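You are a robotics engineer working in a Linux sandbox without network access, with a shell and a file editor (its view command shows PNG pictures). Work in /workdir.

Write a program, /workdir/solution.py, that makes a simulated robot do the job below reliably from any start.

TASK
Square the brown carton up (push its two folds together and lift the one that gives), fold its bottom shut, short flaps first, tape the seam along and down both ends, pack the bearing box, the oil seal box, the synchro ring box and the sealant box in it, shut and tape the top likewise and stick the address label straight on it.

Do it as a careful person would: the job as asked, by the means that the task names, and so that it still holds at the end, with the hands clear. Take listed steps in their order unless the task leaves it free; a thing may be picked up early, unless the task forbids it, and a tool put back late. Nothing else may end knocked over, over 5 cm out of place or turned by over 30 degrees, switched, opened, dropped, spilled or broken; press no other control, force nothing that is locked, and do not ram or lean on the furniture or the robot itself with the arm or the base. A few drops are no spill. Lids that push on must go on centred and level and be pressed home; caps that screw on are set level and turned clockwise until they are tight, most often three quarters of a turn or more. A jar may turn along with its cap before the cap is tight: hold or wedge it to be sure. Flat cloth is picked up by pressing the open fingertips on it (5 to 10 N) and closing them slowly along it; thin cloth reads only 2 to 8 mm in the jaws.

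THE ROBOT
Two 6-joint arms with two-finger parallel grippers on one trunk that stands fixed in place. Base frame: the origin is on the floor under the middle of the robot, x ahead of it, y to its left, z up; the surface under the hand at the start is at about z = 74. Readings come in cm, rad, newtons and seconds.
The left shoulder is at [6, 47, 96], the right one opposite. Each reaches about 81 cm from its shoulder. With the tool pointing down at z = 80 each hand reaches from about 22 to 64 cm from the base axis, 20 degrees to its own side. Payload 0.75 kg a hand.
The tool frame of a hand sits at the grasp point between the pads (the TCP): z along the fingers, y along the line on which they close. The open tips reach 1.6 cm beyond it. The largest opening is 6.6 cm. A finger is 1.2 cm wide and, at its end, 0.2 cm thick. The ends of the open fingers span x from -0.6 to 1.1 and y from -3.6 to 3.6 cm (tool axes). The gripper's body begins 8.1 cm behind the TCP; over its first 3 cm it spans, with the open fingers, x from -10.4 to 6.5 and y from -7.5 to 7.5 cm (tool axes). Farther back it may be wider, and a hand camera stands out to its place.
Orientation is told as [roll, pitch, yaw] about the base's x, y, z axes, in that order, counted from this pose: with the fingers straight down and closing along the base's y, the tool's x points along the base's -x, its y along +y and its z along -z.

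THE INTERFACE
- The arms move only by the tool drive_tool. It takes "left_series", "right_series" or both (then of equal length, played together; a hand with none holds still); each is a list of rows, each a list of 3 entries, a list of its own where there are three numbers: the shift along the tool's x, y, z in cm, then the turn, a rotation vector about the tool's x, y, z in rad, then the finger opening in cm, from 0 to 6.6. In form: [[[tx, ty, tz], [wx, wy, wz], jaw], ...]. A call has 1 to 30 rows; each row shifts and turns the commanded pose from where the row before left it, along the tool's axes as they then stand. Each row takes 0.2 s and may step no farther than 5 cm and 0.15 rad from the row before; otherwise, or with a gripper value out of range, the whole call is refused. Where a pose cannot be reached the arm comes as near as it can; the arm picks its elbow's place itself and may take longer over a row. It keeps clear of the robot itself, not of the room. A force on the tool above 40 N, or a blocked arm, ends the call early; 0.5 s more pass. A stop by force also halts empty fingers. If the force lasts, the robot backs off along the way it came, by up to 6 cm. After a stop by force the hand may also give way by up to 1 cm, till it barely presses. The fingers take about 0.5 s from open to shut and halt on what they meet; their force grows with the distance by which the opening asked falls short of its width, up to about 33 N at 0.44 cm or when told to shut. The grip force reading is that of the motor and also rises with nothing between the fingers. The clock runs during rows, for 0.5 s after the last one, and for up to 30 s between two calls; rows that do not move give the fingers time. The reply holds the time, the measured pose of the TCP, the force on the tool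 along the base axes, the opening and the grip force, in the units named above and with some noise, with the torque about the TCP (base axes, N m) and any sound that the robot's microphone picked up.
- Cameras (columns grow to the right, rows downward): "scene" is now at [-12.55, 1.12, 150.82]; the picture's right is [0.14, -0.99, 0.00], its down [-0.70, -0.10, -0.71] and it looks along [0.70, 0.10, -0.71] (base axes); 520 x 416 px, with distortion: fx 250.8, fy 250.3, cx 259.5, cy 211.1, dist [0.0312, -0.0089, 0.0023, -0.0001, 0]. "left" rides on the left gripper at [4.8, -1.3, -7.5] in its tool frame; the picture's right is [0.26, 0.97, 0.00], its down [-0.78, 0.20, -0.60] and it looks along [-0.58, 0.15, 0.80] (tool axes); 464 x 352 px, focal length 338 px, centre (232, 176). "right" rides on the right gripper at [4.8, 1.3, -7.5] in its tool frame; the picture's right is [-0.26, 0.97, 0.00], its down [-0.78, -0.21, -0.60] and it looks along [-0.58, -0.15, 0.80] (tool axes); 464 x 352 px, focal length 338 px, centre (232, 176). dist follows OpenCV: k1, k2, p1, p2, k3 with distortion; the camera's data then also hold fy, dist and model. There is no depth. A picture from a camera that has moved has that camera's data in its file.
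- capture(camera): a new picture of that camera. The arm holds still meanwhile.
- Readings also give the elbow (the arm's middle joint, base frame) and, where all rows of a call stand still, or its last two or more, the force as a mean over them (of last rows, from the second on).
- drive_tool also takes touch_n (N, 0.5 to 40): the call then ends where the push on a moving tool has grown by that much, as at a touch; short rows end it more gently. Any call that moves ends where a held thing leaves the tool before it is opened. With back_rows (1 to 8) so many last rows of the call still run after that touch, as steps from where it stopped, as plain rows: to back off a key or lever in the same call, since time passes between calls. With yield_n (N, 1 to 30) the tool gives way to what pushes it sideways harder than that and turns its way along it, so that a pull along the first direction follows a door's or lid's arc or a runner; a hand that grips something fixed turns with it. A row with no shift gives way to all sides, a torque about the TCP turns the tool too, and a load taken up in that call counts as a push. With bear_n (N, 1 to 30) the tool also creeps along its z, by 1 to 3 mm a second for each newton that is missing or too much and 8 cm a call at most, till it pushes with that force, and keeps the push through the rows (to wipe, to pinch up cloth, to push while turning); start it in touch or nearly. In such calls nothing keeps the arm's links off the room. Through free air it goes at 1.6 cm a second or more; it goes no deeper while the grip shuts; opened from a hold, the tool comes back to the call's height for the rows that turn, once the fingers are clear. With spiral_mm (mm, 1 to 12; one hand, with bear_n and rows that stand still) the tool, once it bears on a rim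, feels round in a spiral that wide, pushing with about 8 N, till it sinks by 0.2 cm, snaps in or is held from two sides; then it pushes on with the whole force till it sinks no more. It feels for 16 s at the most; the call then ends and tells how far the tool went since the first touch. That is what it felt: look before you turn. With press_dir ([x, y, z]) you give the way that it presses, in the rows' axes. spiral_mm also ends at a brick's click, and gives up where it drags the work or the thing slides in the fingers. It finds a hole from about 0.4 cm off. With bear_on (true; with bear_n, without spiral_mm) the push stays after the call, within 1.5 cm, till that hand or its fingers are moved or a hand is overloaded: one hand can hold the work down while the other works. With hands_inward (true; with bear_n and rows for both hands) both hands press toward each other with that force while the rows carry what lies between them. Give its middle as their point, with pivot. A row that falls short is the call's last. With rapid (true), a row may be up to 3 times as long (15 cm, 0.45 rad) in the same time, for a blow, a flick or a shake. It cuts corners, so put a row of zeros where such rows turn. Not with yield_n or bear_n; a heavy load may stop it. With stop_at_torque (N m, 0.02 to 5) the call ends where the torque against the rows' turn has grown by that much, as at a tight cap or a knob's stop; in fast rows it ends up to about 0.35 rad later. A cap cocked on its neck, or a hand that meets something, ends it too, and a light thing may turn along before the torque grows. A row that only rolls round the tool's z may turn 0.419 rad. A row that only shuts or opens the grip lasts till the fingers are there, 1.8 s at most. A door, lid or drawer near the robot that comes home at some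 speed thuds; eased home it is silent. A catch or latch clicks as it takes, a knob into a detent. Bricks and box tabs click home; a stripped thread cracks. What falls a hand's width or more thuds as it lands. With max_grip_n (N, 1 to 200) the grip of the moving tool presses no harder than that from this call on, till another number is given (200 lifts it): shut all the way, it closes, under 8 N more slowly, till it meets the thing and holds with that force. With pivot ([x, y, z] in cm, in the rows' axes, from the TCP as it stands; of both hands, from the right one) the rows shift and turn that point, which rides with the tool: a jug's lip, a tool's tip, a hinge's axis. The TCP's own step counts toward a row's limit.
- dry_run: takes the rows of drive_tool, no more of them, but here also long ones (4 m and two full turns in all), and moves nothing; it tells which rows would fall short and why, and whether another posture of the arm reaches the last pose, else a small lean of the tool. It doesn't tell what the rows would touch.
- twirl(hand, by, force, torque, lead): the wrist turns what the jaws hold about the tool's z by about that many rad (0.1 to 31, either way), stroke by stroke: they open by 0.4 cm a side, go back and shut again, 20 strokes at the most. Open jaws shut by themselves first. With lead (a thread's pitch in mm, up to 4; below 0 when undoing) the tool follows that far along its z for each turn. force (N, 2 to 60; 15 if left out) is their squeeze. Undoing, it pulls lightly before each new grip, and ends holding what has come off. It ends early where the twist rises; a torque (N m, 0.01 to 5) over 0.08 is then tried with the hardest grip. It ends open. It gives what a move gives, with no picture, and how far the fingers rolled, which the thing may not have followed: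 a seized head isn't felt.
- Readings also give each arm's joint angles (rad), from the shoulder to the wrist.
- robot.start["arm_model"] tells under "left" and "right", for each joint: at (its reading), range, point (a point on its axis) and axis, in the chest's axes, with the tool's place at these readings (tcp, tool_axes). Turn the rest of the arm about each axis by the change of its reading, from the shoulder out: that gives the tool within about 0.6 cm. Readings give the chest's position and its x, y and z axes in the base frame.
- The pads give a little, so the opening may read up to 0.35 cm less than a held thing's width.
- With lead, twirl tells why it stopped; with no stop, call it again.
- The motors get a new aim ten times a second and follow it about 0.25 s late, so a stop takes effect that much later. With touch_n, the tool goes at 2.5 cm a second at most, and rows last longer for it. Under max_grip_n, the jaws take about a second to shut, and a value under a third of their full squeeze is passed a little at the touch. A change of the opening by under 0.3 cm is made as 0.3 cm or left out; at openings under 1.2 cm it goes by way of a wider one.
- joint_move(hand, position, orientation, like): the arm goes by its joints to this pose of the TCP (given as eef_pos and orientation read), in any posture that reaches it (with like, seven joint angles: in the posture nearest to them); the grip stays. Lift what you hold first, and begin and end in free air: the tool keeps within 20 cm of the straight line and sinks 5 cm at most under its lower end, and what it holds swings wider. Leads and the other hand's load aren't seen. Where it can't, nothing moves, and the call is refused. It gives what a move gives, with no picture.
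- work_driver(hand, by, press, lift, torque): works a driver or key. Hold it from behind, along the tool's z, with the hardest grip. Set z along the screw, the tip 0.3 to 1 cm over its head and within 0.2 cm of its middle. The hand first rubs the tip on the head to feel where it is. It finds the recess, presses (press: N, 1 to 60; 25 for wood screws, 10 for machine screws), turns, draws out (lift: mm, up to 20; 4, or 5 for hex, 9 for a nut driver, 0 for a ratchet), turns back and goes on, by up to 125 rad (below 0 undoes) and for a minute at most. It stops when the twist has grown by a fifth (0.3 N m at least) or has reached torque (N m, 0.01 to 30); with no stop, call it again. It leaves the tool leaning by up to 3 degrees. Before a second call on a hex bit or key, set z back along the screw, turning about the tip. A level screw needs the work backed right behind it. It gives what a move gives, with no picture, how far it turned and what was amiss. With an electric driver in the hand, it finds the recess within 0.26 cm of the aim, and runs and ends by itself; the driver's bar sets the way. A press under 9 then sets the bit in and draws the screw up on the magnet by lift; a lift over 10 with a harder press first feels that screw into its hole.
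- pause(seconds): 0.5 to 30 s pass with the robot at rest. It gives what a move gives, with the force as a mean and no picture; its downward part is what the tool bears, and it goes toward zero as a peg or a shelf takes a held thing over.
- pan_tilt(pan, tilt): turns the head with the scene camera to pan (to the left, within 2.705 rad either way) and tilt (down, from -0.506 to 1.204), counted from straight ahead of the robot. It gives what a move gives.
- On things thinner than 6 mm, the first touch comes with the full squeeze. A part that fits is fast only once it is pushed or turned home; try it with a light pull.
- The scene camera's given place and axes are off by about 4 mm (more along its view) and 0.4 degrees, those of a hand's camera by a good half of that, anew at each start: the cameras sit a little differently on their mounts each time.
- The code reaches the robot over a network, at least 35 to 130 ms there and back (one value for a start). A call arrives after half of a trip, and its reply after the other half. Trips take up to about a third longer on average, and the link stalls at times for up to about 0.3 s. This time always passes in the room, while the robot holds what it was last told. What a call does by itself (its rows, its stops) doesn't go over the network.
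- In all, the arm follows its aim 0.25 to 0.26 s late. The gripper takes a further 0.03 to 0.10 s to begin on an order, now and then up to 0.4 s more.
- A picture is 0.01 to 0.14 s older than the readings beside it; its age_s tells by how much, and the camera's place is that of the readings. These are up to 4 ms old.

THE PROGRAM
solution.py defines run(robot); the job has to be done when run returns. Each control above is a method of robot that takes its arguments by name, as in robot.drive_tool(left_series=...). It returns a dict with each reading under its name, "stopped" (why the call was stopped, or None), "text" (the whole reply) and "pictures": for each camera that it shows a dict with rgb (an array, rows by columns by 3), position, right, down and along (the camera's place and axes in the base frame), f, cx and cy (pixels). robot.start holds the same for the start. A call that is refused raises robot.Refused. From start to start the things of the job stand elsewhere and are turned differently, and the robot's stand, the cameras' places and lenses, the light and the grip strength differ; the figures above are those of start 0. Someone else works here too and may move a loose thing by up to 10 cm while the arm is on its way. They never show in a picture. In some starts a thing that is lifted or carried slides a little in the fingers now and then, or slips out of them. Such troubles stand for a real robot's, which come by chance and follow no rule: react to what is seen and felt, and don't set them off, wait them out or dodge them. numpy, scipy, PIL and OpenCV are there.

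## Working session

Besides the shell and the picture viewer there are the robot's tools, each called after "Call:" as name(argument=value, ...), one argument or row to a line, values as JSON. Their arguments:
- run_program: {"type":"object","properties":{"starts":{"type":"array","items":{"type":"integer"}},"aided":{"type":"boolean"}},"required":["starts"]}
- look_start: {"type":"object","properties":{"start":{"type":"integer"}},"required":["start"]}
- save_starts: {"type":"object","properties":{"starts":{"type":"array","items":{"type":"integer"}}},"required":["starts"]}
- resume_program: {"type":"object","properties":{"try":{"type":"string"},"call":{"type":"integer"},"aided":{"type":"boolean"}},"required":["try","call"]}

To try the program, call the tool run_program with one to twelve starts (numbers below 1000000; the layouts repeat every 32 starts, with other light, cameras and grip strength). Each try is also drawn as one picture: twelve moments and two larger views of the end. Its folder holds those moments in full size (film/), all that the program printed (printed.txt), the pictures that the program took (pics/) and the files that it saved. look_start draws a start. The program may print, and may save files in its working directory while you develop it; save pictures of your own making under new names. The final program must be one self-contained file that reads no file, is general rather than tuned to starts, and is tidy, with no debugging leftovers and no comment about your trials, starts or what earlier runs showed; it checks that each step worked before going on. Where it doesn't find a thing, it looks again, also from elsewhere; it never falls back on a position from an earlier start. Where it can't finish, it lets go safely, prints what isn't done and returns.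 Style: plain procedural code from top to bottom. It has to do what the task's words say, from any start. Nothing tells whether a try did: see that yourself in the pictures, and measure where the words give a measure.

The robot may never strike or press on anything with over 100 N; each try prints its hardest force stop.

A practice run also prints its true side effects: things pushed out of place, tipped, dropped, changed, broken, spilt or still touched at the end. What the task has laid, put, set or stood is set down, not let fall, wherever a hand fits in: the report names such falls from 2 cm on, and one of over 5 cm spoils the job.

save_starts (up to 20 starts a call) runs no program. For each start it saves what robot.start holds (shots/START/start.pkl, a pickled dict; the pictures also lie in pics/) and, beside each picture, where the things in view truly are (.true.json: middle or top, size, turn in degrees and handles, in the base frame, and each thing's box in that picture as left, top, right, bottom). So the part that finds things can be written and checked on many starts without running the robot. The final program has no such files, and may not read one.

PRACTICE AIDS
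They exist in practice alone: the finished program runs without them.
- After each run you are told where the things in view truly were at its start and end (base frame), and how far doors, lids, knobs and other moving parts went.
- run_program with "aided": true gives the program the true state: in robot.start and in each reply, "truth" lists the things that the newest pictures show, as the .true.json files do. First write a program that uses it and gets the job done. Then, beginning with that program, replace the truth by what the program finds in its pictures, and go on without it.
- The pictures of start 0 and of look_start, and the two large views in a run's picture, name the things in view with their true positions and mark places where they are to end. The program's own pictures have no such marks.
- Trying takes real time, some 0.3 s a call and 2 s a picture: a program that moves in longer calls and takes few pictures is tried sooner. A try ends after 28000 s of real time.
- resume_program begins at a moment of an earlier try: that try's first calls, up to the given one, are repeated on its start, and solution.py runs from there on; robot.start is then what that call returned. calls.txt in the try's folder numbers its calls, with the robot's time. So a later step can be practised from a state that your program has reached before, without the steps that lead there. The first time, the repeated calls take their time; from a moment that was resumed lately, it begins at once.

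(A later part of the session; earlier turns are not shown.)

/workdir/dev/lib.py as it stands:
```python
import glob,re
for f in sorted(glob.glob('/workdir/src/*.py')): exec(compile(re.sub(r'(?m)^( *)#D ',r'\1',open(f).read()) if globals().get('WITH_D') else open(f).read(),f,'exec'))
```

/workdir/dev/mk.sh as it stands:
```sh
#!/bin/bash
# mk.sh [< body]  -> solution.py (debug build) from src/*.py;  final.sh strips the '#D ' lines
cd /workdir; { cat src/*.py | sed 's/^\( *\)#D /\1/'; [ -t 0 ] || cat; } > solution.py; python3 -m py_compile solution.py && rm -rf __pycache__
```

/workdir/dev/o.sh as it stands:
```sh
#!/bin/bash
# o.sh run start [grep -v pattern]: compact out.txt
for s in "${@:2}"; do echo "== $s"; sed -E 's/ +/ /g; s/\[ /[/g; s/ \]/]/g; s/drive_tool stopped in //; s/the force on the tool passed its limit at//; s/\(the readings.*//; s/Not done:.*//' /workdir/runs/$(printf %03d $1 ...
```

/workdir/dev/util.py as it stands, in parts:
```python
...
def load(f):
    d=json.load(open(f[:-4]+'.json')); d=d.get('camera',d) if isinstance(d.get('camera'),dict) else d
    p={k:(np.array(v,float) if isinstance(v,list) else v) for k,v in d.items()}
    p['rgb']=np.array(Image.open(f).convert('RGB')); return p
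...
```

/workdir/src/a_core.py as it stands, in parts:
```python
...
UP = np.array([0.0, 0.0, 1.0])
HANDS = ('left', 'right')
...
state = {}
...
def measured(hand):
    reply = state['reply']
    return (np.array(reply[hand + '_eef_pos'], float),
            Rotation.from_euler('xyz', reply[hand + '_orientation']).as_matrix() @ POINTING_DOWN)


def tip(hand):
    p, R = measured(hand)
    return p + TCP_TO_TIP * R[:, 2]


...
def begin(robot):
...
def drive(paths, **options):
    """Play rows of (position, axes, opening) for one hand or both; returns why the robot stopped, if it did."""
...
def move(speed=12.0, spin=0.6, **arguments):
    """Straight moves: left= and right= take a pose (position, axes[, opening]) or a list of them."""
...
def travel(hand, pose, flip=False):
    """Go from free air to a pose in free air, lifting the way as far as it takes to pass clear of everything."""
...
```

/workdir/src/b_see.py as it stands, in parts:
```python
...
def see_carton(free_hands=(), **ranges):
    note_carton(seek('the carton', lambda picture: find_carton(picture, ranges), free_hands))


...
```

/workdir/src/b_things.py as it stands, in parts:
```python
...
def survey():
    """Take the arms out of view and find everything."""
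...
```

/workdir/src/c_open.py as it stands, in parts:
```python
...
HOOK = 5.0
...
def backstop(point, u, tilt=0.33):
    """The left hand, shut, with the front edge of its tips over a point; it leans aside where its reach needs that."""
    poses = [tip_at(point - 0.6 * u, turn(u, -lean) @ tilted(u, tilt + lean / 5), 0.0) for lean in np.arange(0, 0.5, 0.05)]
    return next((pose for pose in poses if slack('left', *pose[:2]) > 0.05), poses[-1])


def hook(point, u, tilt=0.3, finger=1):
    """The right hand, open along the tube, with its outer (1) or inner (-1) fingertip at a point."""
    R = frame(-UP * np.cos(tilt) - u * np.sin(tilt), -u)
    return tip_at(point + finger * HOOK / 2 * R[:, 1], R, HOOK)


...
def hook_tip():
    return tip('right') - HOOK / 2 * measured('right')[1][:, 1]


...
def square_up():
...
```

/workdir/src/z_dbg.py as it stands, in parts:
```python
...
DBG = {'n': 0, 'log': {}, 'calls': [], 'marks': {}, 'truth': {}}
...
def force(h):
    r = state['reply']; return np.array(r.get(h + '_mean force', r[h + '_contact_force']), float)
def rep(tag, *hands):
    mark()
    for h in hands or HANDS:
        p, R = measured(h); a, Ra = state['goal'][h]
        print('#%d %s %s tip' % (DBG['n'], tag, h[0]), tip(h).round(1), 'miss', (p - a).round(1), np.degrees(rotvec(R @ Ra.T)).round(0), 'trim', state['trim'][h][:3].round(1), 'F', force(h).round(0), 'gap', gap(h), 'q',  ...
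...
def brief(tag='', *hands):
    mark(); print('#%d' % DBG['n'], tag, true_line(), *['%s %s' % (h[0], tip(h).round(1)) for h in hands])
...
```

```bash
cd /workdir && python3 - <<'E'
import pickle,numpy as np
np.set_printoptions(precision=1,suppress=True,linewidth=200)
for s,rng in ((1,range(56,61)),(3,range(32,37)),(0,range(58,63))):
    D=pickle.load(open('runs/085_start%d/log.pkl'%s,'rb'))
    for n,name,aim,k,o in D['calls']:
        if n in rng and 'left_eef_pos' in o:
            print(s,n,*['%s err %s F %s M %s rpy %s'%(h[0],np.array(o[h+'_eef_pos'])-aim[h][0],np.array(o[h+'_contact_force']),np.array(o[h+'_moment']),np.degrees(o[h+'_orientation']).round()) for h in ('left','right')])
E
dev/mk.sh <<'E'
def squeeze(A, C, u, height):
    span = lambda: np.linalg.norm(hook_tip() - tip('left'))
    DBG['k'] = DBG.get('k', -1) + 1
    N = (16, 16, 22, 22, 12)[DBG['k']]
    height = (1.1, 0.9, 1.1, 0.9, 1.0)[DBG['k']]
    move(6, left=backstop(A - 0.6 * UP, u))
    move(6, right=hook(C + 2.4 * u + (height + 2.2) * UP, u))
    out, up = 1.0, height + 0.9
    for _ in range(6):
        move(4, right=hook(C + out * u + up * UP, u))
        miss = (hook_tip() - C)[2] - height
        if miss < 0.1:
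            break
        out, up = out - 0.1, up - min(miss, 0.6)
    move(3, right=hook(C - 0.8 * u + up * UP, u))
    print('TRIAL', N, 'touch', ((hook_tip() - C) @ u).round(2), ((hook_tip() - C)[2]).round(2))
    move(4, left=backstop(A + 1.2 * u - 0.6 * UP, u), right=hook(C - 3.5 * u + up * UP, u))
    brief('pre span %.2f' % span(), *HANDS); print(force('right'))
    p, R = state['aim']['right']
    drive({'right': [(p + max(0, k - 10) * 0.3 * UP, R, HOOK) for k in range(30)]}, bear_n=N, press_dir=(R.T @ -u).tolist())
    print(state['reply']['text'][:300].replace('\n', '|') if DBG['k'] == 0 else '')
    brief('bear span %.2f' % span(), *HANDS); print(force('right'), state['reply']['clock'])
    drive({'right': [state['aim']['right'] + (HOOK,)] * 3})
    brief('still span %.2f' % span(), *HANDS); print(force('right'))
    p0 = measured('right')[0]
    move(5, right=hook(C + 1 * u + 1.5 * UP, u))
    rep('back', 'right')
    travel('right', hook(C + 2 * u + 5 * UP, u))
    see_carton(walls=(2, 60))
    return False
def run_once(robot):
    begin(robot); survey(); square_up()
real_run = run_once
E
```

```text
1 56 l err [0.3 0.9 0.2] F [-11.6  13.7  17.1] M [ 0.1 -0.1  0.1] rpy [ -0. -19. -75.] r err [ 0.6 -3.  -0.7] F [ -9.9 -10.7   5.8] M [-0.1  0.2  0. ] rpy [17.  1. 12.]
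1 57 l err [0.3 0.9 0.2] F [-12.9  13.6  17.4] M [ 0.1 -0.   0.1] rpy [ -0. -19. -75.] r err [ 1.5 -4.8 -1.3] F [ -8.8 -13.8   0.3] M [-0.1 -0.2  0. ] rpy [16.  1. 10.]
1 58 l err [0.3 0.9 0.2] F [-11.8  13.3  18.3] M [ 0.1 -0.   0.1] rpy [ -0. -19. -75.] r err [ 1.1 -5.  -2.6] F [  3.6 -11.2  -6.3] M [-0.1 -0.3 -0. ] rpy [16.  2. 10.]
1 59 l err [0.3 0.9 0.2] F [-11.1  13.3  16.7] M [ 0.  -0.   0.1] rpy [ -0. -19. -75.] r err [ 1.  -4.7 -2.6] F [  3.1 -11.   -6.1] M [-0.1 -0.3 -0. ] rpy [16.  2. 10.]
1 60 l err [0.3 0.9 0.2] F [-10.9  13.   17. ] M [ 0.1 -0.   0.1] rpy [ -0. -19. -75.] r err [ 0.9 -4.1 -2.5] F [ 2.8 -8.9 -4. ] M [ 0.  -0.3 -0. ] rpy [16.  2. 11.]
3 32 l err [-0.   0.9  0.1] F [-13.2  24.4  23.9] M [-0.   0.   0.1] rpy [ -0. -19. -67.] r err [ 1.  -3.4 -1.1] F [ 12.3 -10.3  -2.3] M [-0.2  0.1  0.1] rpy [17.  1. 20.]
3 33 l err [-0.   0.9  0.1] F [-13.6  25.5  23.9] M [-0.   0.1  0.1] rpy [ -0. -19. -67.] r err [ 1.7 -4.9 -1.4] F [ 13.  -14.9  -6.4] M [-0.2 -0.3 -0. ] rpy [16.  0. 19.]
3 34 l err [-0.   0.9  0.1] F [-12.5  25.2  25.3] M [-0.   0.   0.1] rpy [ -0. -19. -67.] r err [ 1.6 -4.8 -1.3] F [ 11.4 -14.5  -5.1] M [-0.2 -0.3 -0. ] rpy [16.  0. 19.]
3 35 l err [-0.   0.9  0.1] F [-12.3  23.6  23.1] M [-0.   0.   0.1] rpy [ -0. -18. -67.] r err [ 1.3 -4.6 -1.3] F [  5.  -15.   -3.1] M [-0.2 -0.3 -0. ] rpy [16.  1. 19.]
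3 36 l err [-0.   0.9  0.1] F [-12.7  24.   23.3] M [0.  0.1 0.1] rpy [ -0. -18. -67.] r err [ 0.8 -3.5 -1.2] F [  3.  -11.3  -1.2] M [-0.2 -0.3 -0.1] rpy [16.  1. 20.]
0 58 l err [0.2 0.8 0.6] F [-13.3  18.4  14.4] M [0.1 0.1 0.1] rpy [ -0. -19. -64.] r err [ 1.3 -2.4 -0.2] F [11.3 -2.4 -1.3] M [0.  0.2 0. ] rpy [17. -0. 22.]
0 59 l err [0.2 0.8 0.6] F [-13.5  17.7  16.3] M [0.1 0.1 0.1] rpy [ -0. -19. -64.] r err [ 2.  -4.5 -1.1] F [19.  -5.2 -5.8] M [-0.1  0.2 -0.1] rpy [16.  1. 20.]
0 60 l err [0.2 0.8 0.6] F [-12.5  18.4  15.3] M [0.1 0.1 0.1] rpy [ -0. -19. -64.] r err [ 2.  -4.5 -1.2] F [12.8 -7.3 -6.2] M [-0.1 -0.2 -0.1] rpy [16.  1. 20.]
0 61 l err [0.2 0.8 0.6] F [-13.2  17.4  15.6] M [0.1 0.1 0.1] rpy [ -0. -19. -64.] r err [ 1.8 -4.5 -1.4] F [ 5.6 -8.7 -5.8] M [-0.1 -0.3 -0.1] rpy [16.  1. 20.]
0 62 l err [0.2 0.8 0.6] F [-11.6  15.7  15.7] M [0.1 0.2 0.1] rpy [ -0. -19. -64.] r err [ 1.5 -3.8 -1.2] F [ 5.3 -7.3 -4.3] M [-0.1 -0.3 -0.1] rpy [16.  1. 21.]
```

Call:
run_program(
  starts=[0,1],
  aided=true,
)

```text
start 0: the program ran to its end; ended at 115 s after 97 calls; force stops 1, the hardest at 40 N; side effects: none; picture: runs/086_start0/film.png
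truly, at the start (base frame, cm): bearing box middle [50.3, 20.5, 76.0], turned 23.0 degrees; brown carton inside top [40.3, -7.1, 81.8], turned -66.0 degrees; oil seal box middle [41.1, 17.6, 75.9], turned 14.0 degrees; synchro ring box middle [45.7, 33.7, 76.4], turned 16.0 degrees; sealant box middle [36.8, 30.1, 76.3], turned 111.0 degrees; address label middle [64.8, 17.3, 81.5], turned -101.0 degrees; order board middle [43.0, 26.9, 74.4], turned 19.0 degrees; brown carton left bottom flap middle [35.2, -5.6, 74.8], turned to 0.0 degrees (shut 90.0, open 0.0); brown carton front bottom flap middle [36.3, -8.9, 74.2], turned to 0.0 degrees (shut 90.0, open 0.0); brown carton left wall middle [42.9, -2.0, 74.8], turned to 2.0 degrees (shut 90.0, open 0.0); brown carton back bottom flap middle [42.5, -22.6, 75.1], turned to 0.0 degrees (shut 90.0, open 0.0); label feeder middle [67.3, 16.8, 77.7], turned -101.0 degrees; brown carton left top flap middle [50.6, 1.5, 74.8], turned to 0.0 degrees (shut 90.0, open 0.0); brown carton front top flap middle [52.5, -1.6, 74.2], turned to 0.0 degrees (shut 90.0, open 0.0); brown carton back wall middle [50.6, -18.9, 75.1], turned to 178.0 degrees (shut 90.0, open 0.0); brown carton back top flap middle [58.6, -15.2, 75.1], turned to 0.0 degrees (shut 90.0, open 0.0)
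truly, at the end (base frame, cm): bearing box middle [50.3, 20.5, 76.0], turned 23.0 degrees; brown carton inside top [41.4, -6.5, 81.8], turned -69.0 degrees; oil seal box middle [41.1, 17.6, 75.9], turned 14.0 degrees; synchro ring box middle [45.7, 33.7, 76.4], turned 16.0 degrees; sealant box middle [36.8, 30.1, 76.3], turned 111.0 degrees; address label middle [64.8, 17.3, 81.5], turned -101.0 degrees; brown carton right wall middle [52.1, -22.3, 74.4], turned to 2.0 degrees (shut 90.0, open 0.0); brown carton left wall middle [44.3, -1.6, 74.8], turned to 2.0 degrees (shut 90.0, open 0.0); brown carton left bottom flap middle [36.4, -4.6, 74.8], turned to 0.0 degrees (shut 90.0, open 0.0); brown carton back wall middle [50.8, -19.0, 75.1], turned to 178.0 degrees (shut 90.0, open 0.0); brown carton right top flap middle [60.0, -19.3, 74.4], turned to -0.0 degrees (shut 90.0, open 0.0); brown carton left top flap middle [52.3, 1.3, 74.8], turned to 0.0 degrees (shut 90.0, open 0.0); brown carton front bottom flap middle [37.2, -8.0, 74.2], turned to 0.3 degrees (shut 90.0, open 0.0); brown carton back bottom flap middle [42.5, -22.1, 75.1], turned to 0.2 degrees (shut 90.0, open 0.0); brown carton back top flap middle [59.1, -15.8, 75.1], turned to 0.2 degrees (shut 90.0, open 0.0); red tape gun middle [50.2, -44.9, 76.9], turned -4.0 degrees
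truly, parts that move: brown carton left bottom flap turns from 90 (shut) to 0 (open) degrees: 0 at the start, 0 to 0 on the way, 0 at the end; brown carton front bottom flap turns from 90 (shut) to 0 (open) degrees: 0 at the start, 0 to 0.3 on the way, 0.3 at the end; brown carton left wall turns from 90 (shut) to 0 (open) degrees: 2 at the start, 2 to 2 on the way, 2 at the end; brown carton back bottom flap turns from 90 (shut) to 0 (open) degrees: 0 at the start, 0 to 0.2 on the way, 0.2 at the end; brown carton left top flap turns from 90 (shut) to 0 (open) degrees: 0 at the start, 0 to 0 on the way, 0 at the end; brown carton front top flap turns from 90 (shut) to 0 (open) degrees: 0 at the start, 0 to 0.3 on the way, 0.3 at the end; brown carton back wall turns from 90 (shut) to 0 (open) degrees: 178 at the start, 178 to 178 on the way, 178 at the end; brown carton back top flap turns from 90 (shut) to 0 (open) degrees: 0 at the start, 0 to 0.2 on the way, 0.2 at the end
FAILED the folds do not part

start 1: the program ran to its end; ended at 140 s after 110 calls; force stops 0; side effects: none; picture: runs/086_start1/film.png
truly, at the start (base frame, cm): bearing box middle [42.1, 18.5, 76.0], turned -5.0 degrees; brown carton inside top [37.8, -8.2, 81.8], turned -75.0 degrees; oil seal box middle [32.6, 20.3, 75.9], turned -14.0 degrees; synchro ring box middle [44.2, 32.3, 76.4], turned -12.0 degrees; sealant box middle [34.7, 33.3, 76.3], turned 83.0 degrees; address label middle [58.0, 22.0, 81.5], turned -86.0 degrees; brown carton left bottom flap middle [33.0, -5.9, 74.8], turned to 0.0 degrees (shut 90.0, open 0.0); brown carton front bottom flap middle [33.6, -9.3, 74.2], turned to 0.0 degrees (shut 90.0, open 0.0); brown carton left wall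 middle [41.2, -3.6, 74.8], turned to 2.0 degrees (shut 90.0, open 0.0); brown carton left top flap middle [49.4, -1.4, 74.8], turned to 0.0 degrees (shut 90.0, open 0.0); brown carton front top flap middle [50.7, -4.7, 74.2], turned to 0.0 degrees (shut 90.0, open 0.0); order board middle [38.7, 27.6, 74.4], turned -9.0 degrees; brown carton back bottom flap middle [37.5, -23.8, 75.1], turned to 0.0 degrees (shut 90.0, open 0.0); brown carton back wall middle [46.1, -21.5, 75.1], turned to 178.0 degrees (shut 90.0, open 0.0); label feeder middle [60.6, 22.1, 77.7], turned -86.0 degrees; brown carton back top flap middle [54.7, -19.1, 75.1], turned to 0.0 degrees (shut 90.0, open 0.0)
truly, at the end (base frame, cm): bearing box middle [42.1, 18.5, 76.0], turned -5.0 degrees; brown carton inside top [41.2, -5.0, 81.8], turned -69.0 degrees; oil seal box middle [32.6, 20.3, 75.9], turned -14.0 degrees; synchro ring box middle [44.2, 32.3, 76.4], turned -12.0 degrees; sealant box middle [34.7, 33.3, 76.3], turned 83.0 degrees; address label middle [58.0, 22.0, 81.5], turned -86.0 degrees; brown carton left wall middle [44.2, -0.1, 74.8], turned to 2.0 degrees (shut 90.0, open 0.0); brown carton right wall middle [52.0, -20.8, 74.4], turned to 2.0 degrees (shut 90.0, open 0.0); brown carton left top flap middle [52.1, 2.9, 74.8], turned to 0.0 degrees (shut 90.0, open 0.0); brown carton right top flap middle [59.9, -17.7, 74.4], turned to -0.0 degrees (shut 90.0, open 0.0); brown carton back wall middle [50.7, -17.4, 75.1], turned to 178.0 degrees (shut 90.0, open 0.0); brown carton back top flap middle [59.0, -14.3, 75.1], turned to 0.0 degrees (shut 90.0, open 0.0); brown carton left bottom flap middle [36.2, -3.2, 74.8], turned to 0.0 degrees (shut 90.0, open 0.0); red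 tape gun middle [45.9, -41.1, 76.9], turned 0.0 degrees; brown carton back bottom flap middle [42.4, -20.6, 75.1], turned to 0.0 degrees (shut 90.0, open 0.0); brown carton front bottom flap middle [37.1, -6.6, 74.2], turned to 0.0 degrees (shut 90.0, open 0.0)
truly, parts that move: brown carton left bottom flap turns from 90 (shut) to 0 (open) degrees: 0 at the start, 0 to 0 on the way, 0 at the end; brown carton front bottom flap turns from 90 (shut) to 0 (open) degrees: 0 at the start, 0 to 0 on the way, 0 at the end; brown carton left wall turns from 90 (shut) to 0 (open) degrees: 2 at the start, 2 to 18 on the way, 2 at the end; brown carton left top flap turns from 90 (shut) to 0 (open) degrees: 0 at the start, 0 to 0 on the way, 0 at the end; brown carton front top flap turns from 90 (shut) to 0 (open) degrees: 0 at the start, 0 to 0.1 on the way, 0.1 at the end; brown carton back bottom flap turns from 90 (shut) to 0 (open) degrees: 0 at the start, 0 to 0 on the way, 0 at the end; brown carton back wall turns from 90 (shut) to 0 (open) degrees: 178 at the start, 162 to 178 on the way, 178 at the end; brown carton back top flap turns from 90 (shut) to 0 (open) degrees: 0 at the start, 0 to 0 on the way, 0 at the end
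FAILED the folds do not part
```

```bash
cd /workdir && X='SAW|room|MARK' W=330 dev/o.sh 86 0 1
```

```text
== 0
gun [56.97 -45.22 76.9] label [64.79 17.3 81.5] board [43.14 26.94 74.] 19.0
TRIAL 16 touch -0.52 0.44
#30 STOP row 3 (left hand):  40 N 
#30 pre span 37.41 c [47. -10.7 74.6] yaw -67 up 0/0 th 2 l [39.9 6. 74.6] r [53.4 -26.3 75.1]
[-10.2 -1.9 1.4]
clock: 36.9|left_eef_pos: [40.52, 7.68, 76.13]|left_orientation: [-0.009, -0.314, -1.12]|left_contact_force: [1.5, 4.3, 7.2]|left_moment: [0.26, 0.17, 0.02]|left_finger_gap: 0.0|left_grasp_force: 0.1|left_joint angles: [0.812, 0.705, 0.0, 1.588, 0.194, 0.559, -0.463]|left_elbow: [22.49, 29.6, 114.99
#31 bear span 36.28 c [47. -9.6 76.9] yaw -69 up 7/-1 th 2 l [40.7 7.2 74.6] r [52.5 -24.3 79.5]
[5.9 -11.8 -4.3] 36.9
#32 still span 36.29 c [47. -9.6 76.9] yaw -69 up 7/-1 th 2 l [40.7 7.2 74.6] r [52.5 -24.2 79.5]
[6.04 -11.48 -4.38]
#33 back r tip [53.6 -24.1 76.7] miss [-1.3 3.8 0.5] [-1. -1. -3.] trim [0. 0. 0.] F [1. -10. 2.] gap 5.15 q [0.3 0.8 1.2 0.3 1.1 -0.2]
TRIAL 16 touch 0.08 0.64
#44 pre span 36.33 c [47.9 -10.8 74.6] yaw -68 up 0/-0 th 2 l [40.4 5.7 74.6] r [53.7 -25.5 74.9]
[9.2 -6.7 1.9]
#45 STOP row 11 (right hand): the arm was blocked (hand on something outside); the commanded pose is now the
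#46 bear span 36.39 c [48.2 -11.4 74.6] yaw -69 up 0/-0 th 2 l [40.8 5.1 74.6] r [54.1 -26.2 74.7]
[-7.3 -4.8 0.2] 54.9
#47 still span 36.39 c [48.2 -11.4 74.6] yaw -69 up 0/-0 th 2 l [40.8 5.1 74.6] r [54.1 -26.2 74.7]
[-6. -4.45 0.12]
#48 back r tip [53.7 -26.4 75.3] miss [-0.5 -0.3 -0.9] [-0. 1. -0.] trim [0. 0. 0.] F [-2. -3. -5.] gap 5.02 q [0.3 0.9 1.2 0.3 1.1 -0.3]
TRIAL 22 touch -0.58 0.37
#58 pre span 36.36 c [47.8 -11.3 74.6] yaw -70 up 0/-0 th 2 l [40.4 5.2 74.6] r [52.7 -26.4 74.8]
[16.3 -0.3 -4.4]
#59 STOP row 11 (right hand): the arm was blocked (hand on something outside); the commanded pose is now the
#60 bear span 36.44 c [48. -11.6 74.6] yaw -70 up 0/-0 th 2 l [40.7 5. 74.6] r [53.2 -26.6 74.8]
[-5.7 -2.9 0.3] 71.6
#61 still span 36.44 c [48.1 -11.6 74.6] yaw -70 up 0/-0 th 2 l [40.7 5. 74.6] r [53.2 -26.7 74.8]
[-6.18 -3.35 0.35]
#62 back r tip [54.1 -27.7 76.2] miss [-0.1 0.3 0.] [-0. 0. 0.] trim [0. 0. 0.] F [-10. -3. 1.] gap 5.0 q [0.3 0.8 1.2 0.3 1.1 -0.3]
TRIAL 22 touch -0.49 0.33
#73 pre span 36.42 c [47.9 -11.4 74.6] yaw -70 up 0/0 th 2 l [40.9 5.3 74.6] r [53.1 -26.4 74.7]
[14.3 -2.2 0.5]
#74 STOP row 12 (right hand): the arm was blocked (hand on something outside); the commanded pose is now the
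#75 bear span 36.41 c [48.2 -11.4 74.6] yaw -70 up 0/-0 th 2 l [41.1 5.2 74.6] r [53.5 -26.4 74.7]
[-3.6 -2.2 -0.4] 89.2
#76 still span 36.43 c [48.2 -11.5 74.6] yaw -70 up 0/-0 th 2 l [41.1 5.2 74.6] r [53.5 -26.4 74.7]
[-3.65 -3.02 -0.49]
#77 back r tip [54.1 -28. 76.] miss [-0.2 -0. -0.2] [-0. 0. 0.] trim [0. 0. 0.] F [-8. -2. 0.] gap 5.0 q [0.3 0.8 1.2 0.3 1.1 -0.3]
TRIAL 12 touch -0.46 0.49
#88 pre span 36.49 c [47.9 -11.5 74.7] yaw -70 up -1/0 th 2 l [40.3 5. 74.6] r [53.3 -26.5 74.8]
[9.8 -2.7 -0.3]
#89 STOP row 20 (right hand): the arm was blocked (hand on something outside); the commanded pose is now the
#90 bear span 36.55 c [48. -11.8 75.1] yaw -70 up 1/-0 th 2 l [40.6 4.8 74.6] r [53.4 -26.8 76.]
[-8.3 -4.1 1.5] 108.2
#91 still span 36.55 c [48. -11.8 75.1] yaw -70 up 1/-0 th 2 l [40.6 4.8 74.6] r [53.5 -26.8 76.]
[-7.59 -3.85 1.35]
#92 back r tip [54.4 -27.9 76.3] miss [-0.1 0.2 0.1] [-0. -0. 0.] trim [0. 0. 0.] F [-13. -3. 3.] gap 5.0 q [0.3 0.8 1.2 0.3 1.1 -0.3]
FAILED the folds do not part
== 1
gun [52.75 -41. 76.9] label [58.1 22. 81.5] board [38.81 27.73 74.] -9.0
#18 dragged by [0. 4.5 0.] c [45.7 -10.3 74.6] yaw -76 up 0/0 th 2 r [46.1 -10.3 75.1]
#18 r tip [46.1 -10.3 75.1] miss [1.5 -1.6 0.7] [-0. -1. -2.] trim [0.1 0.1 0.2] F [-8. -13. 15.] gap 5.1 q [0.7 0.9 1.1 -0. 1.1 0.5]
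TRIAL 16 touch -0.51 0.81
#42 pre span 37.07 c [45.7 -9.6 74.6] yaw -76 up 0/0 th 2 l [45. 9.6 74.5] r [52.9 -24.2 75.3]
[-8.8 -11.2 5.6]
#43 STOP row 25 (right hand): the arm was blocked (hand on something outside); the commanded pose is now the
clock: 51.5|left_eef_pos: [45.07, 9.74, 76.07]|left_orientation: [-0.007, -0.333, -1.29]|left_contact_force: [-8.2, 9.3, 2.8]|left_moment: [-0.15, -0.09, 0.05]|left_finger_gap: 0.0|left_grasp_force: 26.5|left_joint angles: [0.691, 0.763, 0.0, 1.478, 0.318, 0.651, -0.831]|left_elbow: [25.28, 30.98, 1
#44 bear span 37.19 c [46.2 -9.9 75.6] yaw -75 up 2/0 th 5 l [45.2 9.2 74.6] r [53.9 -24.4 77.]
[-4.5 -3.7 1.7] 51.5
#45 still span 37.20 c [46.3 -10. 75.5] yaw -75 up 1/0 th 5 l [45.2 9.2 74.6] r [54. -24.4 77.]
[-2.81 -3.07 2.05]
#46 back r tip [53.2 -25.6 75.6] miss [-0.1 0.3 -0.5] [0. 0. -0.] trim [0. 0. 0.] F [9. 3. -2.] gap 5.01 q [0.3 0.8 1.3 0.4 1. -0.1]
TRIAL 16 touch -0.47 0.75
#57 pre span 37.21 c [45.8 -10.1 74.6] yaw -76 up 0/0 th 2 l [44.9 9.1 74.5] r [53.1 -24.8 75.2]
[-7.1 -7.3 3.6]
#58 STOP row 26 (right hand): the arm was blocked (hand on something outside); the commanded pose is now the
#59 bear span 36.43 c [46.3 -10.4 74.6] yaw -74 up 0/0 th 2 l [44.7 8.7 74.5] r [54. -24. 77.2]
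[-9.5 -3.8 1.8] 72.7
#60 still span 36.43 c [46.3 -10.5 74.6] yaw -74 up 0/0 th 2 l [44.7 8.7 74.5] r [54. -24. 77.2]
[-8.84 -3.11 1.88]
#61 back r tip [53.9 -26.5 75.6] miss [0.1 0.2 -0.4] [-0. 0. 0.] trim [0. 0. 0.] F [6. 2. -2.] gap 5.01 q [0.3 0.8 1.3 0.3 1. -0.2]
TRIAL 22 touch -0.46 1.04
#72 pre span 37.17 c [46.2 -9.9 74.6] yaw -75 up 0/0 th 2 l [45. 9.2 74.6] r [53.8 -24.5 75.5]
[-9.7 -8.5 3.4]
#73 STOP row 15 (right hand): the arm was blocked (hand on something outside); the commanded pose is now the
#74 bear span 37.25 c [47. -10. 74.8] yaw -73 up -0/-0 th 3 l [45. 9.1 74.5] r [55.4 -24.2 75.9]
[-7.4 -3.9 0.1] 91.8
#75 still span 37.25 c [47. -10. 74.8] yaw -73 up -0/-0 th 3 l [45. 9.1 74.5] r [55.4 -24.2 75.9]
[-5.77 -3.48 0.75]
#76 back r tip [54.3 -26.3 75.] miss [-0.3 0.1 -1.1] [0. 1. 0.] trim [0. 0. 0.] F [14. 4. -6.] gap 5.01 q [0.3 0.9 1.3 0.4 1.1 -0.1]
TRIAL 22 touch -0.42 0.72
#87 pre span 37.20 c [47. -10. 74.6] yaw -72 up 0/0 th 2 l [44.9 9.1 74.5] r [54.9 -24.3 75.3]
[-10.3 -8.9 3.9]
#88 STOP row 15 (right hand): the arm was blocked (hand on something outside); the commanded pose is now the
#89 bear span 37.32 c [47.9 -9.9 74.8] yaw -70 up -0/0 th 3 l [45. 9. 74.5] r [56.7 -23.9 75.6]
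[3.9 0.6 0.2] 110.6
#90 still span 37.32 c [47.9 -10. 74.8] yaw -70 up -0/-0 th 3 l [45. 9. 74.5] r [56.7 -23.9 75.6]
[1.45 -0.81 0.31]
#91 back r tip [55.4 -26.1 75.] miss [-0.2 0. -1.1] [-0. 1. 0.] trim [0. 0. 0.] F [14. 3. -6.] gap 5.01 q [0.3 0.9 1.2 0.3 1.1 -0.1]
TRIAL 12 touch -0.47 1.02
#102 pre span 37.21 c [47.9 -9.9 74.6] yaw -69 up 0/0 th 2 l [44.9 9.1 74.5] r [56.6 -23.8 75.5]
[-11.3 -9.1 3.8]
#103 bear span 36.70 c [48.4 -9.3 76.6] yaw -68 up 0/0 th 18 l [45. 9.2 74.5] r [57.6 -22.4 79.5]
[6.1 -15. -2.8] 131.1
#104 still span 36.66 c [48.5 -9.3 76.7] yaw -68 up -0/-0 th 18 l [45. 9.2 74.5] r [57.7 -22.4 79.5]
[6.83 -14.12 -2.55]
#105 back r tip [57.4 -23.2 75.6] miss [0.1 2.5 -0.4] [-2. -0. -3.] trim [0. 0. 0.] F [6. -7. 4.] gap 5.15 q [0.3 1. 1. 0.3 1.1 0.]
FAILED the folds do not part
```

```bash
cd /workdir
cat dev/fake.py; cat src/f_pack.py src/g_label.py
```

```text
# kinematic stand-in: follows rows exactly, notes the least slack and clearance per tag
exec(open('/workdir/dev/lib.py').read())
class Fake:
    class Refused(Exception): pass
    def __init__(s):
        s.pose={h:(vec(30,50*SIDE[h],108),tilted(heading(0),.5)) for h in HANDS}; s.flip={h:False for h in HANDS}; s.jaw={h:6.6 for h in HANDS}
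        s.worst={}; s.start=s.reply()
    def reply(s):
        r={'stopped':None,'text':''}
        for h in HANDS:
            p,R=s.pose[h]; q=joints_for(h,p,R,s.flip[h]); g=-SIDE[h]
            r[h+'_eef_pos']=p; r[h+'_orientation']=Rot.from_matrix(R@POINTING_DOWN).as_euler('xyz'); r[h+'_finger_gap']=s.jaw[h]
            r[h+'_joint angles']=[g*q[0],q[1],0,q[2],g*q[3],q[4],g*q[5]]; r[h+'_contact_force']=[0,0,0]
        return r
    def note(s,h,jump=0):
        p,R=s.pose[h]; q=joints_for(h,p,R,s.flip[h])
        v=[1.2-q[1],q[2]-.55,3-q[2],3.05-abs(q[3]),2.15-q[4],q[4]+1.8,3.05-abs(q[5]),.6-jump]
        d=np.linalg.norm(p-20*R[:,2]-SHOULDER[h])
        if d>60: v[1]=(60-d)/10
        k=int(np.argmin(v)); w=s.worst.get(h,(9,'',0))
        s.worst[h]=(min(w[0],v[k]),['q2','far','near','q5','q6','q6-','q7','jump'][k] if v[k]<w[0] else w[1],max(w[2],d))
    def drive_tool(s,**k):
        for h in HANDS:
            for t,w,j in k.get(h+'_series',[]):
                p,R=s.pose[h]; q0=joints_for(h,p,R,s.flip[h]); s.pose[h]=(p+R@t,R@Rot.from_rotvec(w).as_matrix()); s.jaw[h]=j
                s.note(h,np.abs(joints_for(h,*s.pose[h],s.flip[h])-q0).max()/3)
        return s.reply()
    def joint_move(s,hand,position,orientation,like):
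        s.pose[hand]=(vec(*position),Rot.from_euler('xyz',orientation).as_matrix()@POINTING_DOWN); s.flip[hand]=like[5]<0; s.note(hand)
        return s.reply()
def brief(*a): pass
def rep(*a): pass
def truth(*a): pass
def tape_st(*a): pass
def see_gun_in_hand(): return state['grip']
def travel(hand,pose,flip=False):
    r=state['robot']; r.pose[hand]=pose[:2]; r.flip[hand]=flip; r.note(hand); state['reply']=r.reply(); restart(hand,pose[:2])
def correct(*a,**k): pass
def trial(fn,*a):
    r=state['robot']; r.worst={}
    fn(*a)
    return ' '.join('%s%5.2f %-4s %2.0f'%(h[0],*r.worst[h]) for h in HANDS if h in r.worst)
def watch_gun(*a): pass


# ---------------------------------------------------------------- packing

GRIP_DEPTH = 1.2
SPLAYED = {'left': (-45, 10), 'right': (-45, 10)}


def splay_long_flaps():
    """Bend both long flaps outward, so that a hand passes between them."""
    def both(degrees, press):
        return {hand: on_long_flap(hand, middle, f, degrees, press, -2, 2.0) for hand in HANDS}

    see_carton(HANDS, **SPLAYED)
    middle, f = carton_pose()
    for hand in HANDS:
        travel(hand, both(0, -5)[hand])
    confirm_carton()
    for hand in HANDS:
        steer(hand, [both(0, press)[hand] for press in (-3, -1.5)])
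    for degrees, press in ((0, 1.5), (-15, 1.5), (-30, 1.5), (-45, 1.5), (-45, -5)):
        move(6, **both(degrees, press))
    expect_carton(left=-15, right=-22)
    for hand in HANDS:
        park(hand)
    see_carton(HANDS, **SPLAYED)
    need(max(state['carton']['left'], state['carton']['right']) < -5, 'the long flaps do not stay apart')


def gripping(top, yaw, tilt, off=0.0):
    """The pose that holds a box, given by the middle of its top; the box stands out by off on the camera's side."""
    return tip_at(top - off * heading(yaw) - GRIP_DEPTH * UP, tilted(heading(yaw), tilt, np.pi))


def ease(hand, pose):
    """How comfortably a hand gets down to a pose; below 0 it doesn't."""
    p, R = pose[:2]
    return min(slack(hand, p, R), slack(hand, p + 7 * UP, R), 0.1 * clearance(hand, joints_for(hand, p + 3 * UP, R))[0], 0.25)


def grip_yaws(name, yaw):
    size = BOXES[name][1]
    return yaw + np.arange(0, 2 * np.pi, np.pi / 2 if size[0] == size[1] else np.pi)


def relay_spot():
    """A free place on the table that both hands reach."""
    spots = np.array([(x, y, TABLE) for x in np.arange(32, 46.0) for y in np.arange(-22, 14.0)])
    room = [weight * (reach - np.linalg.norm(level(spots - SHOULDER[hand]), axis=1))
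            for hand, weight, reach in (('right', 0.3, 57), ('left', 0.2, 66))]
    room += [plan_distance(spots, name) - margin for name, margin in (('board', 6), ('carton', 6))]
    return spots[np.min(room, 0).argmax()]


def need_box(hand, name):
    need(abs(gap(hand) + 0.2 - BOXES[name][1][1]) < 0.8, 'the %s is not in the hand' % name)


def pick(hand, name, top, yaw, tilt, off):
    """Take a box from above, by where the hand's own camera sees it."""
    above = lambda height: gripping(top + height * UP, yaw, tilt, off)
    travel(hand, above(7) + (OPEN,))
    steer(hand, [above(4.5), above(4)], 6)
    seen = see_box_closely(hand, name, top, yaw)
    #D print('pick', name, hand, 'top', top, 'close', seen and (seen[0] - top, np.degrees(seen[1] - yaw).round()), 'true', true_of(name)); mark()
    need(seen is not None and np.linalg.norm(seen[0] - top) < 3, 'the %s has been moved' % name)
    top, yaw = level(seen[0]) + top[2] * UP, seen[1]
    steer(hand, [above(height) for height in (3.0, 2.5, 2.2, 2.0, 0.7, 0)], 6)
    #D rep('around', hand)
    set_jaw(hand, 0)
    #D print('gap', gap(hand), true_of(name))
    need_box(hand, name)
    move(**{hand: shifted(hand, 7 * UP)})
    need_box(hand, name)


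def set_down(hand, name, pose, above):
    p, R = pose
    steer(hand, [(p + z * UP, R) for z in (above - 1, 3, 1.2, 0.3, -0.2)])
    #D rep('down', hand); print(true_of(name))
    held = gap(hand)
    set_jaw(hand, min(OPEN, BOXES[name][1][1] + 1.5))
    move(**{hand: (p + above * UP, R)})
    need(held > 2, 'the %s has slipped out' % name)


def relay(name, top, yaw):
    """Bring a box within the right hand's reach."""
    spot = relay_spot() + BOXES[name][1][2] * UP
    _, at_pick, at_spot, tilt = max(
        (min(ease('left', gripping(top, a, tilt)), ease('left', gripping(spot, b, tilt))) - 0.1 * abs(tilt), a, b, tilt)
        for tilt in (0, 0.15, -0.15, 0.3, -0.3, 0.45, -0.45) for a in grip_yaws(name, yaw) for b in np.arange(0, 6.2, np.pi / 4))
    #D print('relay', spot, round(_, 2), tilt)
    pick('left', name, top, at_pick, tilt, 0.0)
    travel('left', gripping(spot + 7 * UP, at_spot, tilt))
    need_box('left', name)
    set_down('left', name, gripping(spot, at_spot, tilt), 7)
    park('left')


def in_carton(name):
    """Whether the right hand's camera, over the open carton, sees a box's colour on the carton's floor."""
    middle, f = carton_pose()
    if np.linalg.norm(level(measured('right')[0] - middle)) > 9:
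        travel('right', viewing('right', middle + 27 * UP - 3 * f, middle) + (OPEN,))
    picture = look('right')
    floor = np.array([(x, y, -2.5) for x in np.arange(-10, 10.1, 0.5) for y in np.arange(-7, 7.1, 0.5)])
    seen = sample(coloured(picture, BOXES[name][0]), project(picture, middle + floor @ turn(UP, bearing(f)).T)).sum() / 4
    #D print('in carton', name, seen, true_of(name))
    return seen > 2.5


def pack(name):
    size, along, rest = BOXES[name][1:]
    off, lean = (1.2, 0.12) if abs(along) > 5 else (0.0, 0.0)
    if loose_box(look(), name) is None and in_carton(name):
        return
    for relayed in (False, True):
        top, yaw = see_box(name)
        comfort, at_pick, tilt = max((ease('right', gripping(top, a, t, off)) - 0.2 * abs(t - lean), a, t)
                                     for t in lean + vec(0, -0.12, 0.12) for a in grip_yaws(name, yaw))
        #D print(name, top, 'right ease %.2f' % comfort)
        if comfort > 0.03 or relayed:
            break
        park('right')
        relay(name, top, yaw)
    pick('right', name, top, at_pick, tilt, off)
    above = 21 + GRIP_DEPTH + 1 - 2 * CARD - rest - size[2]
    for _ in range(2):
        see_carton()
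        middle, f = carton_pose()
        place = level(middle) + along * f + (TABLE + 2 * CARD + rest + size[2]) * UP
        pose = gripping(place, bearing(f if along > 0 else -f), lean, off)
        if np.linalg.norm(measured('right')[0] - pose[0] - above * UP) > 3:
            travel('right', (pose[0] + above * UP, pose[1]))
    need_box('right', name)
    set_down('right', name, pose, above)
    need(in_carton(name), 'the %s is not in the carton' % name)


# ---------------------------------------------------------------- the label

LABEL_PINCH = 1.2


def label_axes(f, pitch, skew, roll):
    """Tool axes that hold the label by its near end, askew for reach, with the label pitched down along f."""
    return turn(np.cross(UP, f), pitch) @ turn(UP, skew) @ tilted(f, 1.25, roll)


def fetching(grip):
    """Poses that come up to the label's free end, pinch it and draw it off the feeder."""
    middle, along = state['label']
    return [tip_at(middle + (inward - LABEL_LENGTH / 2) * along + up * UP, label_axes(along, 0, *grip))
            for inward, up in ((-5, 0), (-1, 0), (LABEL_PINCH, 0), (-3, 0.8), (-8, 4), (-9, 10))]


def laying(pinch, f, grip):
    """Poses that hold the label level over where its pinched end goes, then set its far end on and lay it down."""
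    free = LABEL_LENGTH - LABEL_PINCH
    return [tip_at(pinch + 8.5 * UP, label_axes(f, -0.3, *grip))] + [
        tip_at(pinch + free * (1 - np.cos(a)) * f + (0.4 + free * np.sin(a)) * UP, label_axes(f, 0.25, *grip))
        for a in (0.95, 0.75, 0.6, 0.45, 0.3, 0.15, 0.0)]


def way_with_label(pinch, f):
    """The hand, its grip, and its wrist postures for fetching and laying that keep farthest from the limits."""
    def comfort(hand, poses, flip):
        return min(min(slack(hand, *pose, flip), abs(joints_for(hand, *pose, flip)[4]) - 0.15) for pose in poses)

    ways = []
    for hand in HANDS:
        for grip in ((-SIDE[hand] * skew, roll) for skew in (0.2, 0.5, 0.8) for roll in (np.pi / 2, -np.pi / 2)):
            fetch, lay = ([comfort(hand, poses, flip) for flip in (False, True)] for poses in (fetching(grip), laying(pinch, f, grip)))
            ways += [(min(fetch[a], lay[b], 0.25) - 0.1 * abs(grip[0]) + 0.03 * (grip[1] * SIDE[hand] < 0) + 0.02 * (a == b),
                      hand, grip, a, b) for a in (False, True) for b in (False, True)]
    #D print('label way', max(ways))
    return max(ways)[1:]


def take_label(hand, grip, flip):
    before = state['label'][0]
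    poses = fetching(grip)
    travel(hand, poses[0] + (3.0,), flip)
    see_label()
    need(np.linalg.norm(state['label'][0] - before) < 1.5, 'the label has been moved')
    steer(hand, poses[:3])
    set_jaw(hand, 0)
    #D print('pinched', tip(hand), true_of('address label'))
    move(5, **{hand: poses[3:]})
    #D print('off', tip(hand), true_of('address label')); mark()


def put_label_on():
    """Lay the label along the seam with one hand, and hold it down with the other while the fingers peel off."""
    see_carton(HANDS)
    see_label()
    middle, f = carton_pose()
    top, n = middle + (HEIGHT / 2 + CARD) * UP, np.cross(UP, f)
    pinch = top + (LABEL_PINCH - LABEL_LENGTH / 2) * f
    hand, grip, fetch_flip, lay_flip = way_with_label(pinch, f)
    take_label(hand, grip, fetch_flip)
    travel(hand, laying(pinch, f, grip)[0], lay_flip)
    along = f
    for _ in range(3):
        steer(hand, laying(pinch, along, grip)[:1] * 2)
        see_carton()
        middle, f = carton_pose()
        top, n = middle + (HEIGHT / 2 + CARD) * UP, np.cross(UP, f)
        seen = find_label(look(), tip(hand)[2], (*(tip(hand) + 4.5 * along)[:2], 12), bearing(along))
        need(seen is not None, 'the label is not in the hand')
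        askew = wrap(bearing(f) - bearing(seen[1]), np.pi)
        #D print('over', tip(hand), 'seen', seen[0], np.degrees(bearing(seen[1])).round(1), true_of('address label'), true_line()); mark()
        pinch = top + level(pinch - seen[0]) @ turn(UP, askew).T
        along = turn(UP, askew) @ along
        if abs(askew) < 0.03:
            break
    poses = laying(pinch, along, grip)
    steer(hand, poses[1:3])
    steer(hand, poses[3:], 4)
    #D print('down', tip(hand), true_of('address label')); mark()
    helper = other(hand)
    R = tilted(unit(n - f), 0.6) if helper == 'right' else tilted(unit(-n - 0.2 * f), 1.1)
    pressing = lambda up: tip_at(top + up * UP, R, 0.0)
    travel(helper, pressing(7))
    steer(helper, [pressing(4), pressing(2)])
    move(4, **{helper: pressing(-1.8)})
    set_jaw(hand, 1.5)
    back = unit(level(poses[-1][1][:, 2]))
    move(3, **{hand: shifted(hand, 0.6 * UP - 6 * back)})
    move(**{hand: shifted(hand, 6 * UP - 3 * back)})
    move(**{helper: pressing(7)})
    #D print('out', true_of('address label'), true_line()); mark()


def press_label():
    """Press the label on all along, and see that it lies straight."""
    for hand in HANDS:
        park(hand)
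    see_carton(HANDS)
    middle, f = carton_pose()
    top = middle + (HEIGHT / 2 + CARD) * UP
    centre, along = seek('the label', lambda picture: find_label(picture, top[2], (*top[:2], 14), bearing(f)))
    R = tilted(along, 0.0)
    travel('right', tip_at(centre + 6 * UP, R, 5.5))
    for s in (4.8, 1.6, -1.6, -4.8):
        steer('right', [tip_at(centre + s * along + 2.5 * UP, R)])
        move(6, right=[tip_at(centre + s * along + z * UP, R) for z in (-1.5, 3)])
    move(right=shifted('right', 6 * UP))
    park('right')
    #D print('label', centre - top, np.degrees(bearing(along) - bearing(f)).round(1), true_of('address label'), true_line())
    if abs(wrap(bearing(along) - bearing(f), np.pi)) > 0.15:
        raise Failed('the label is askew')
```

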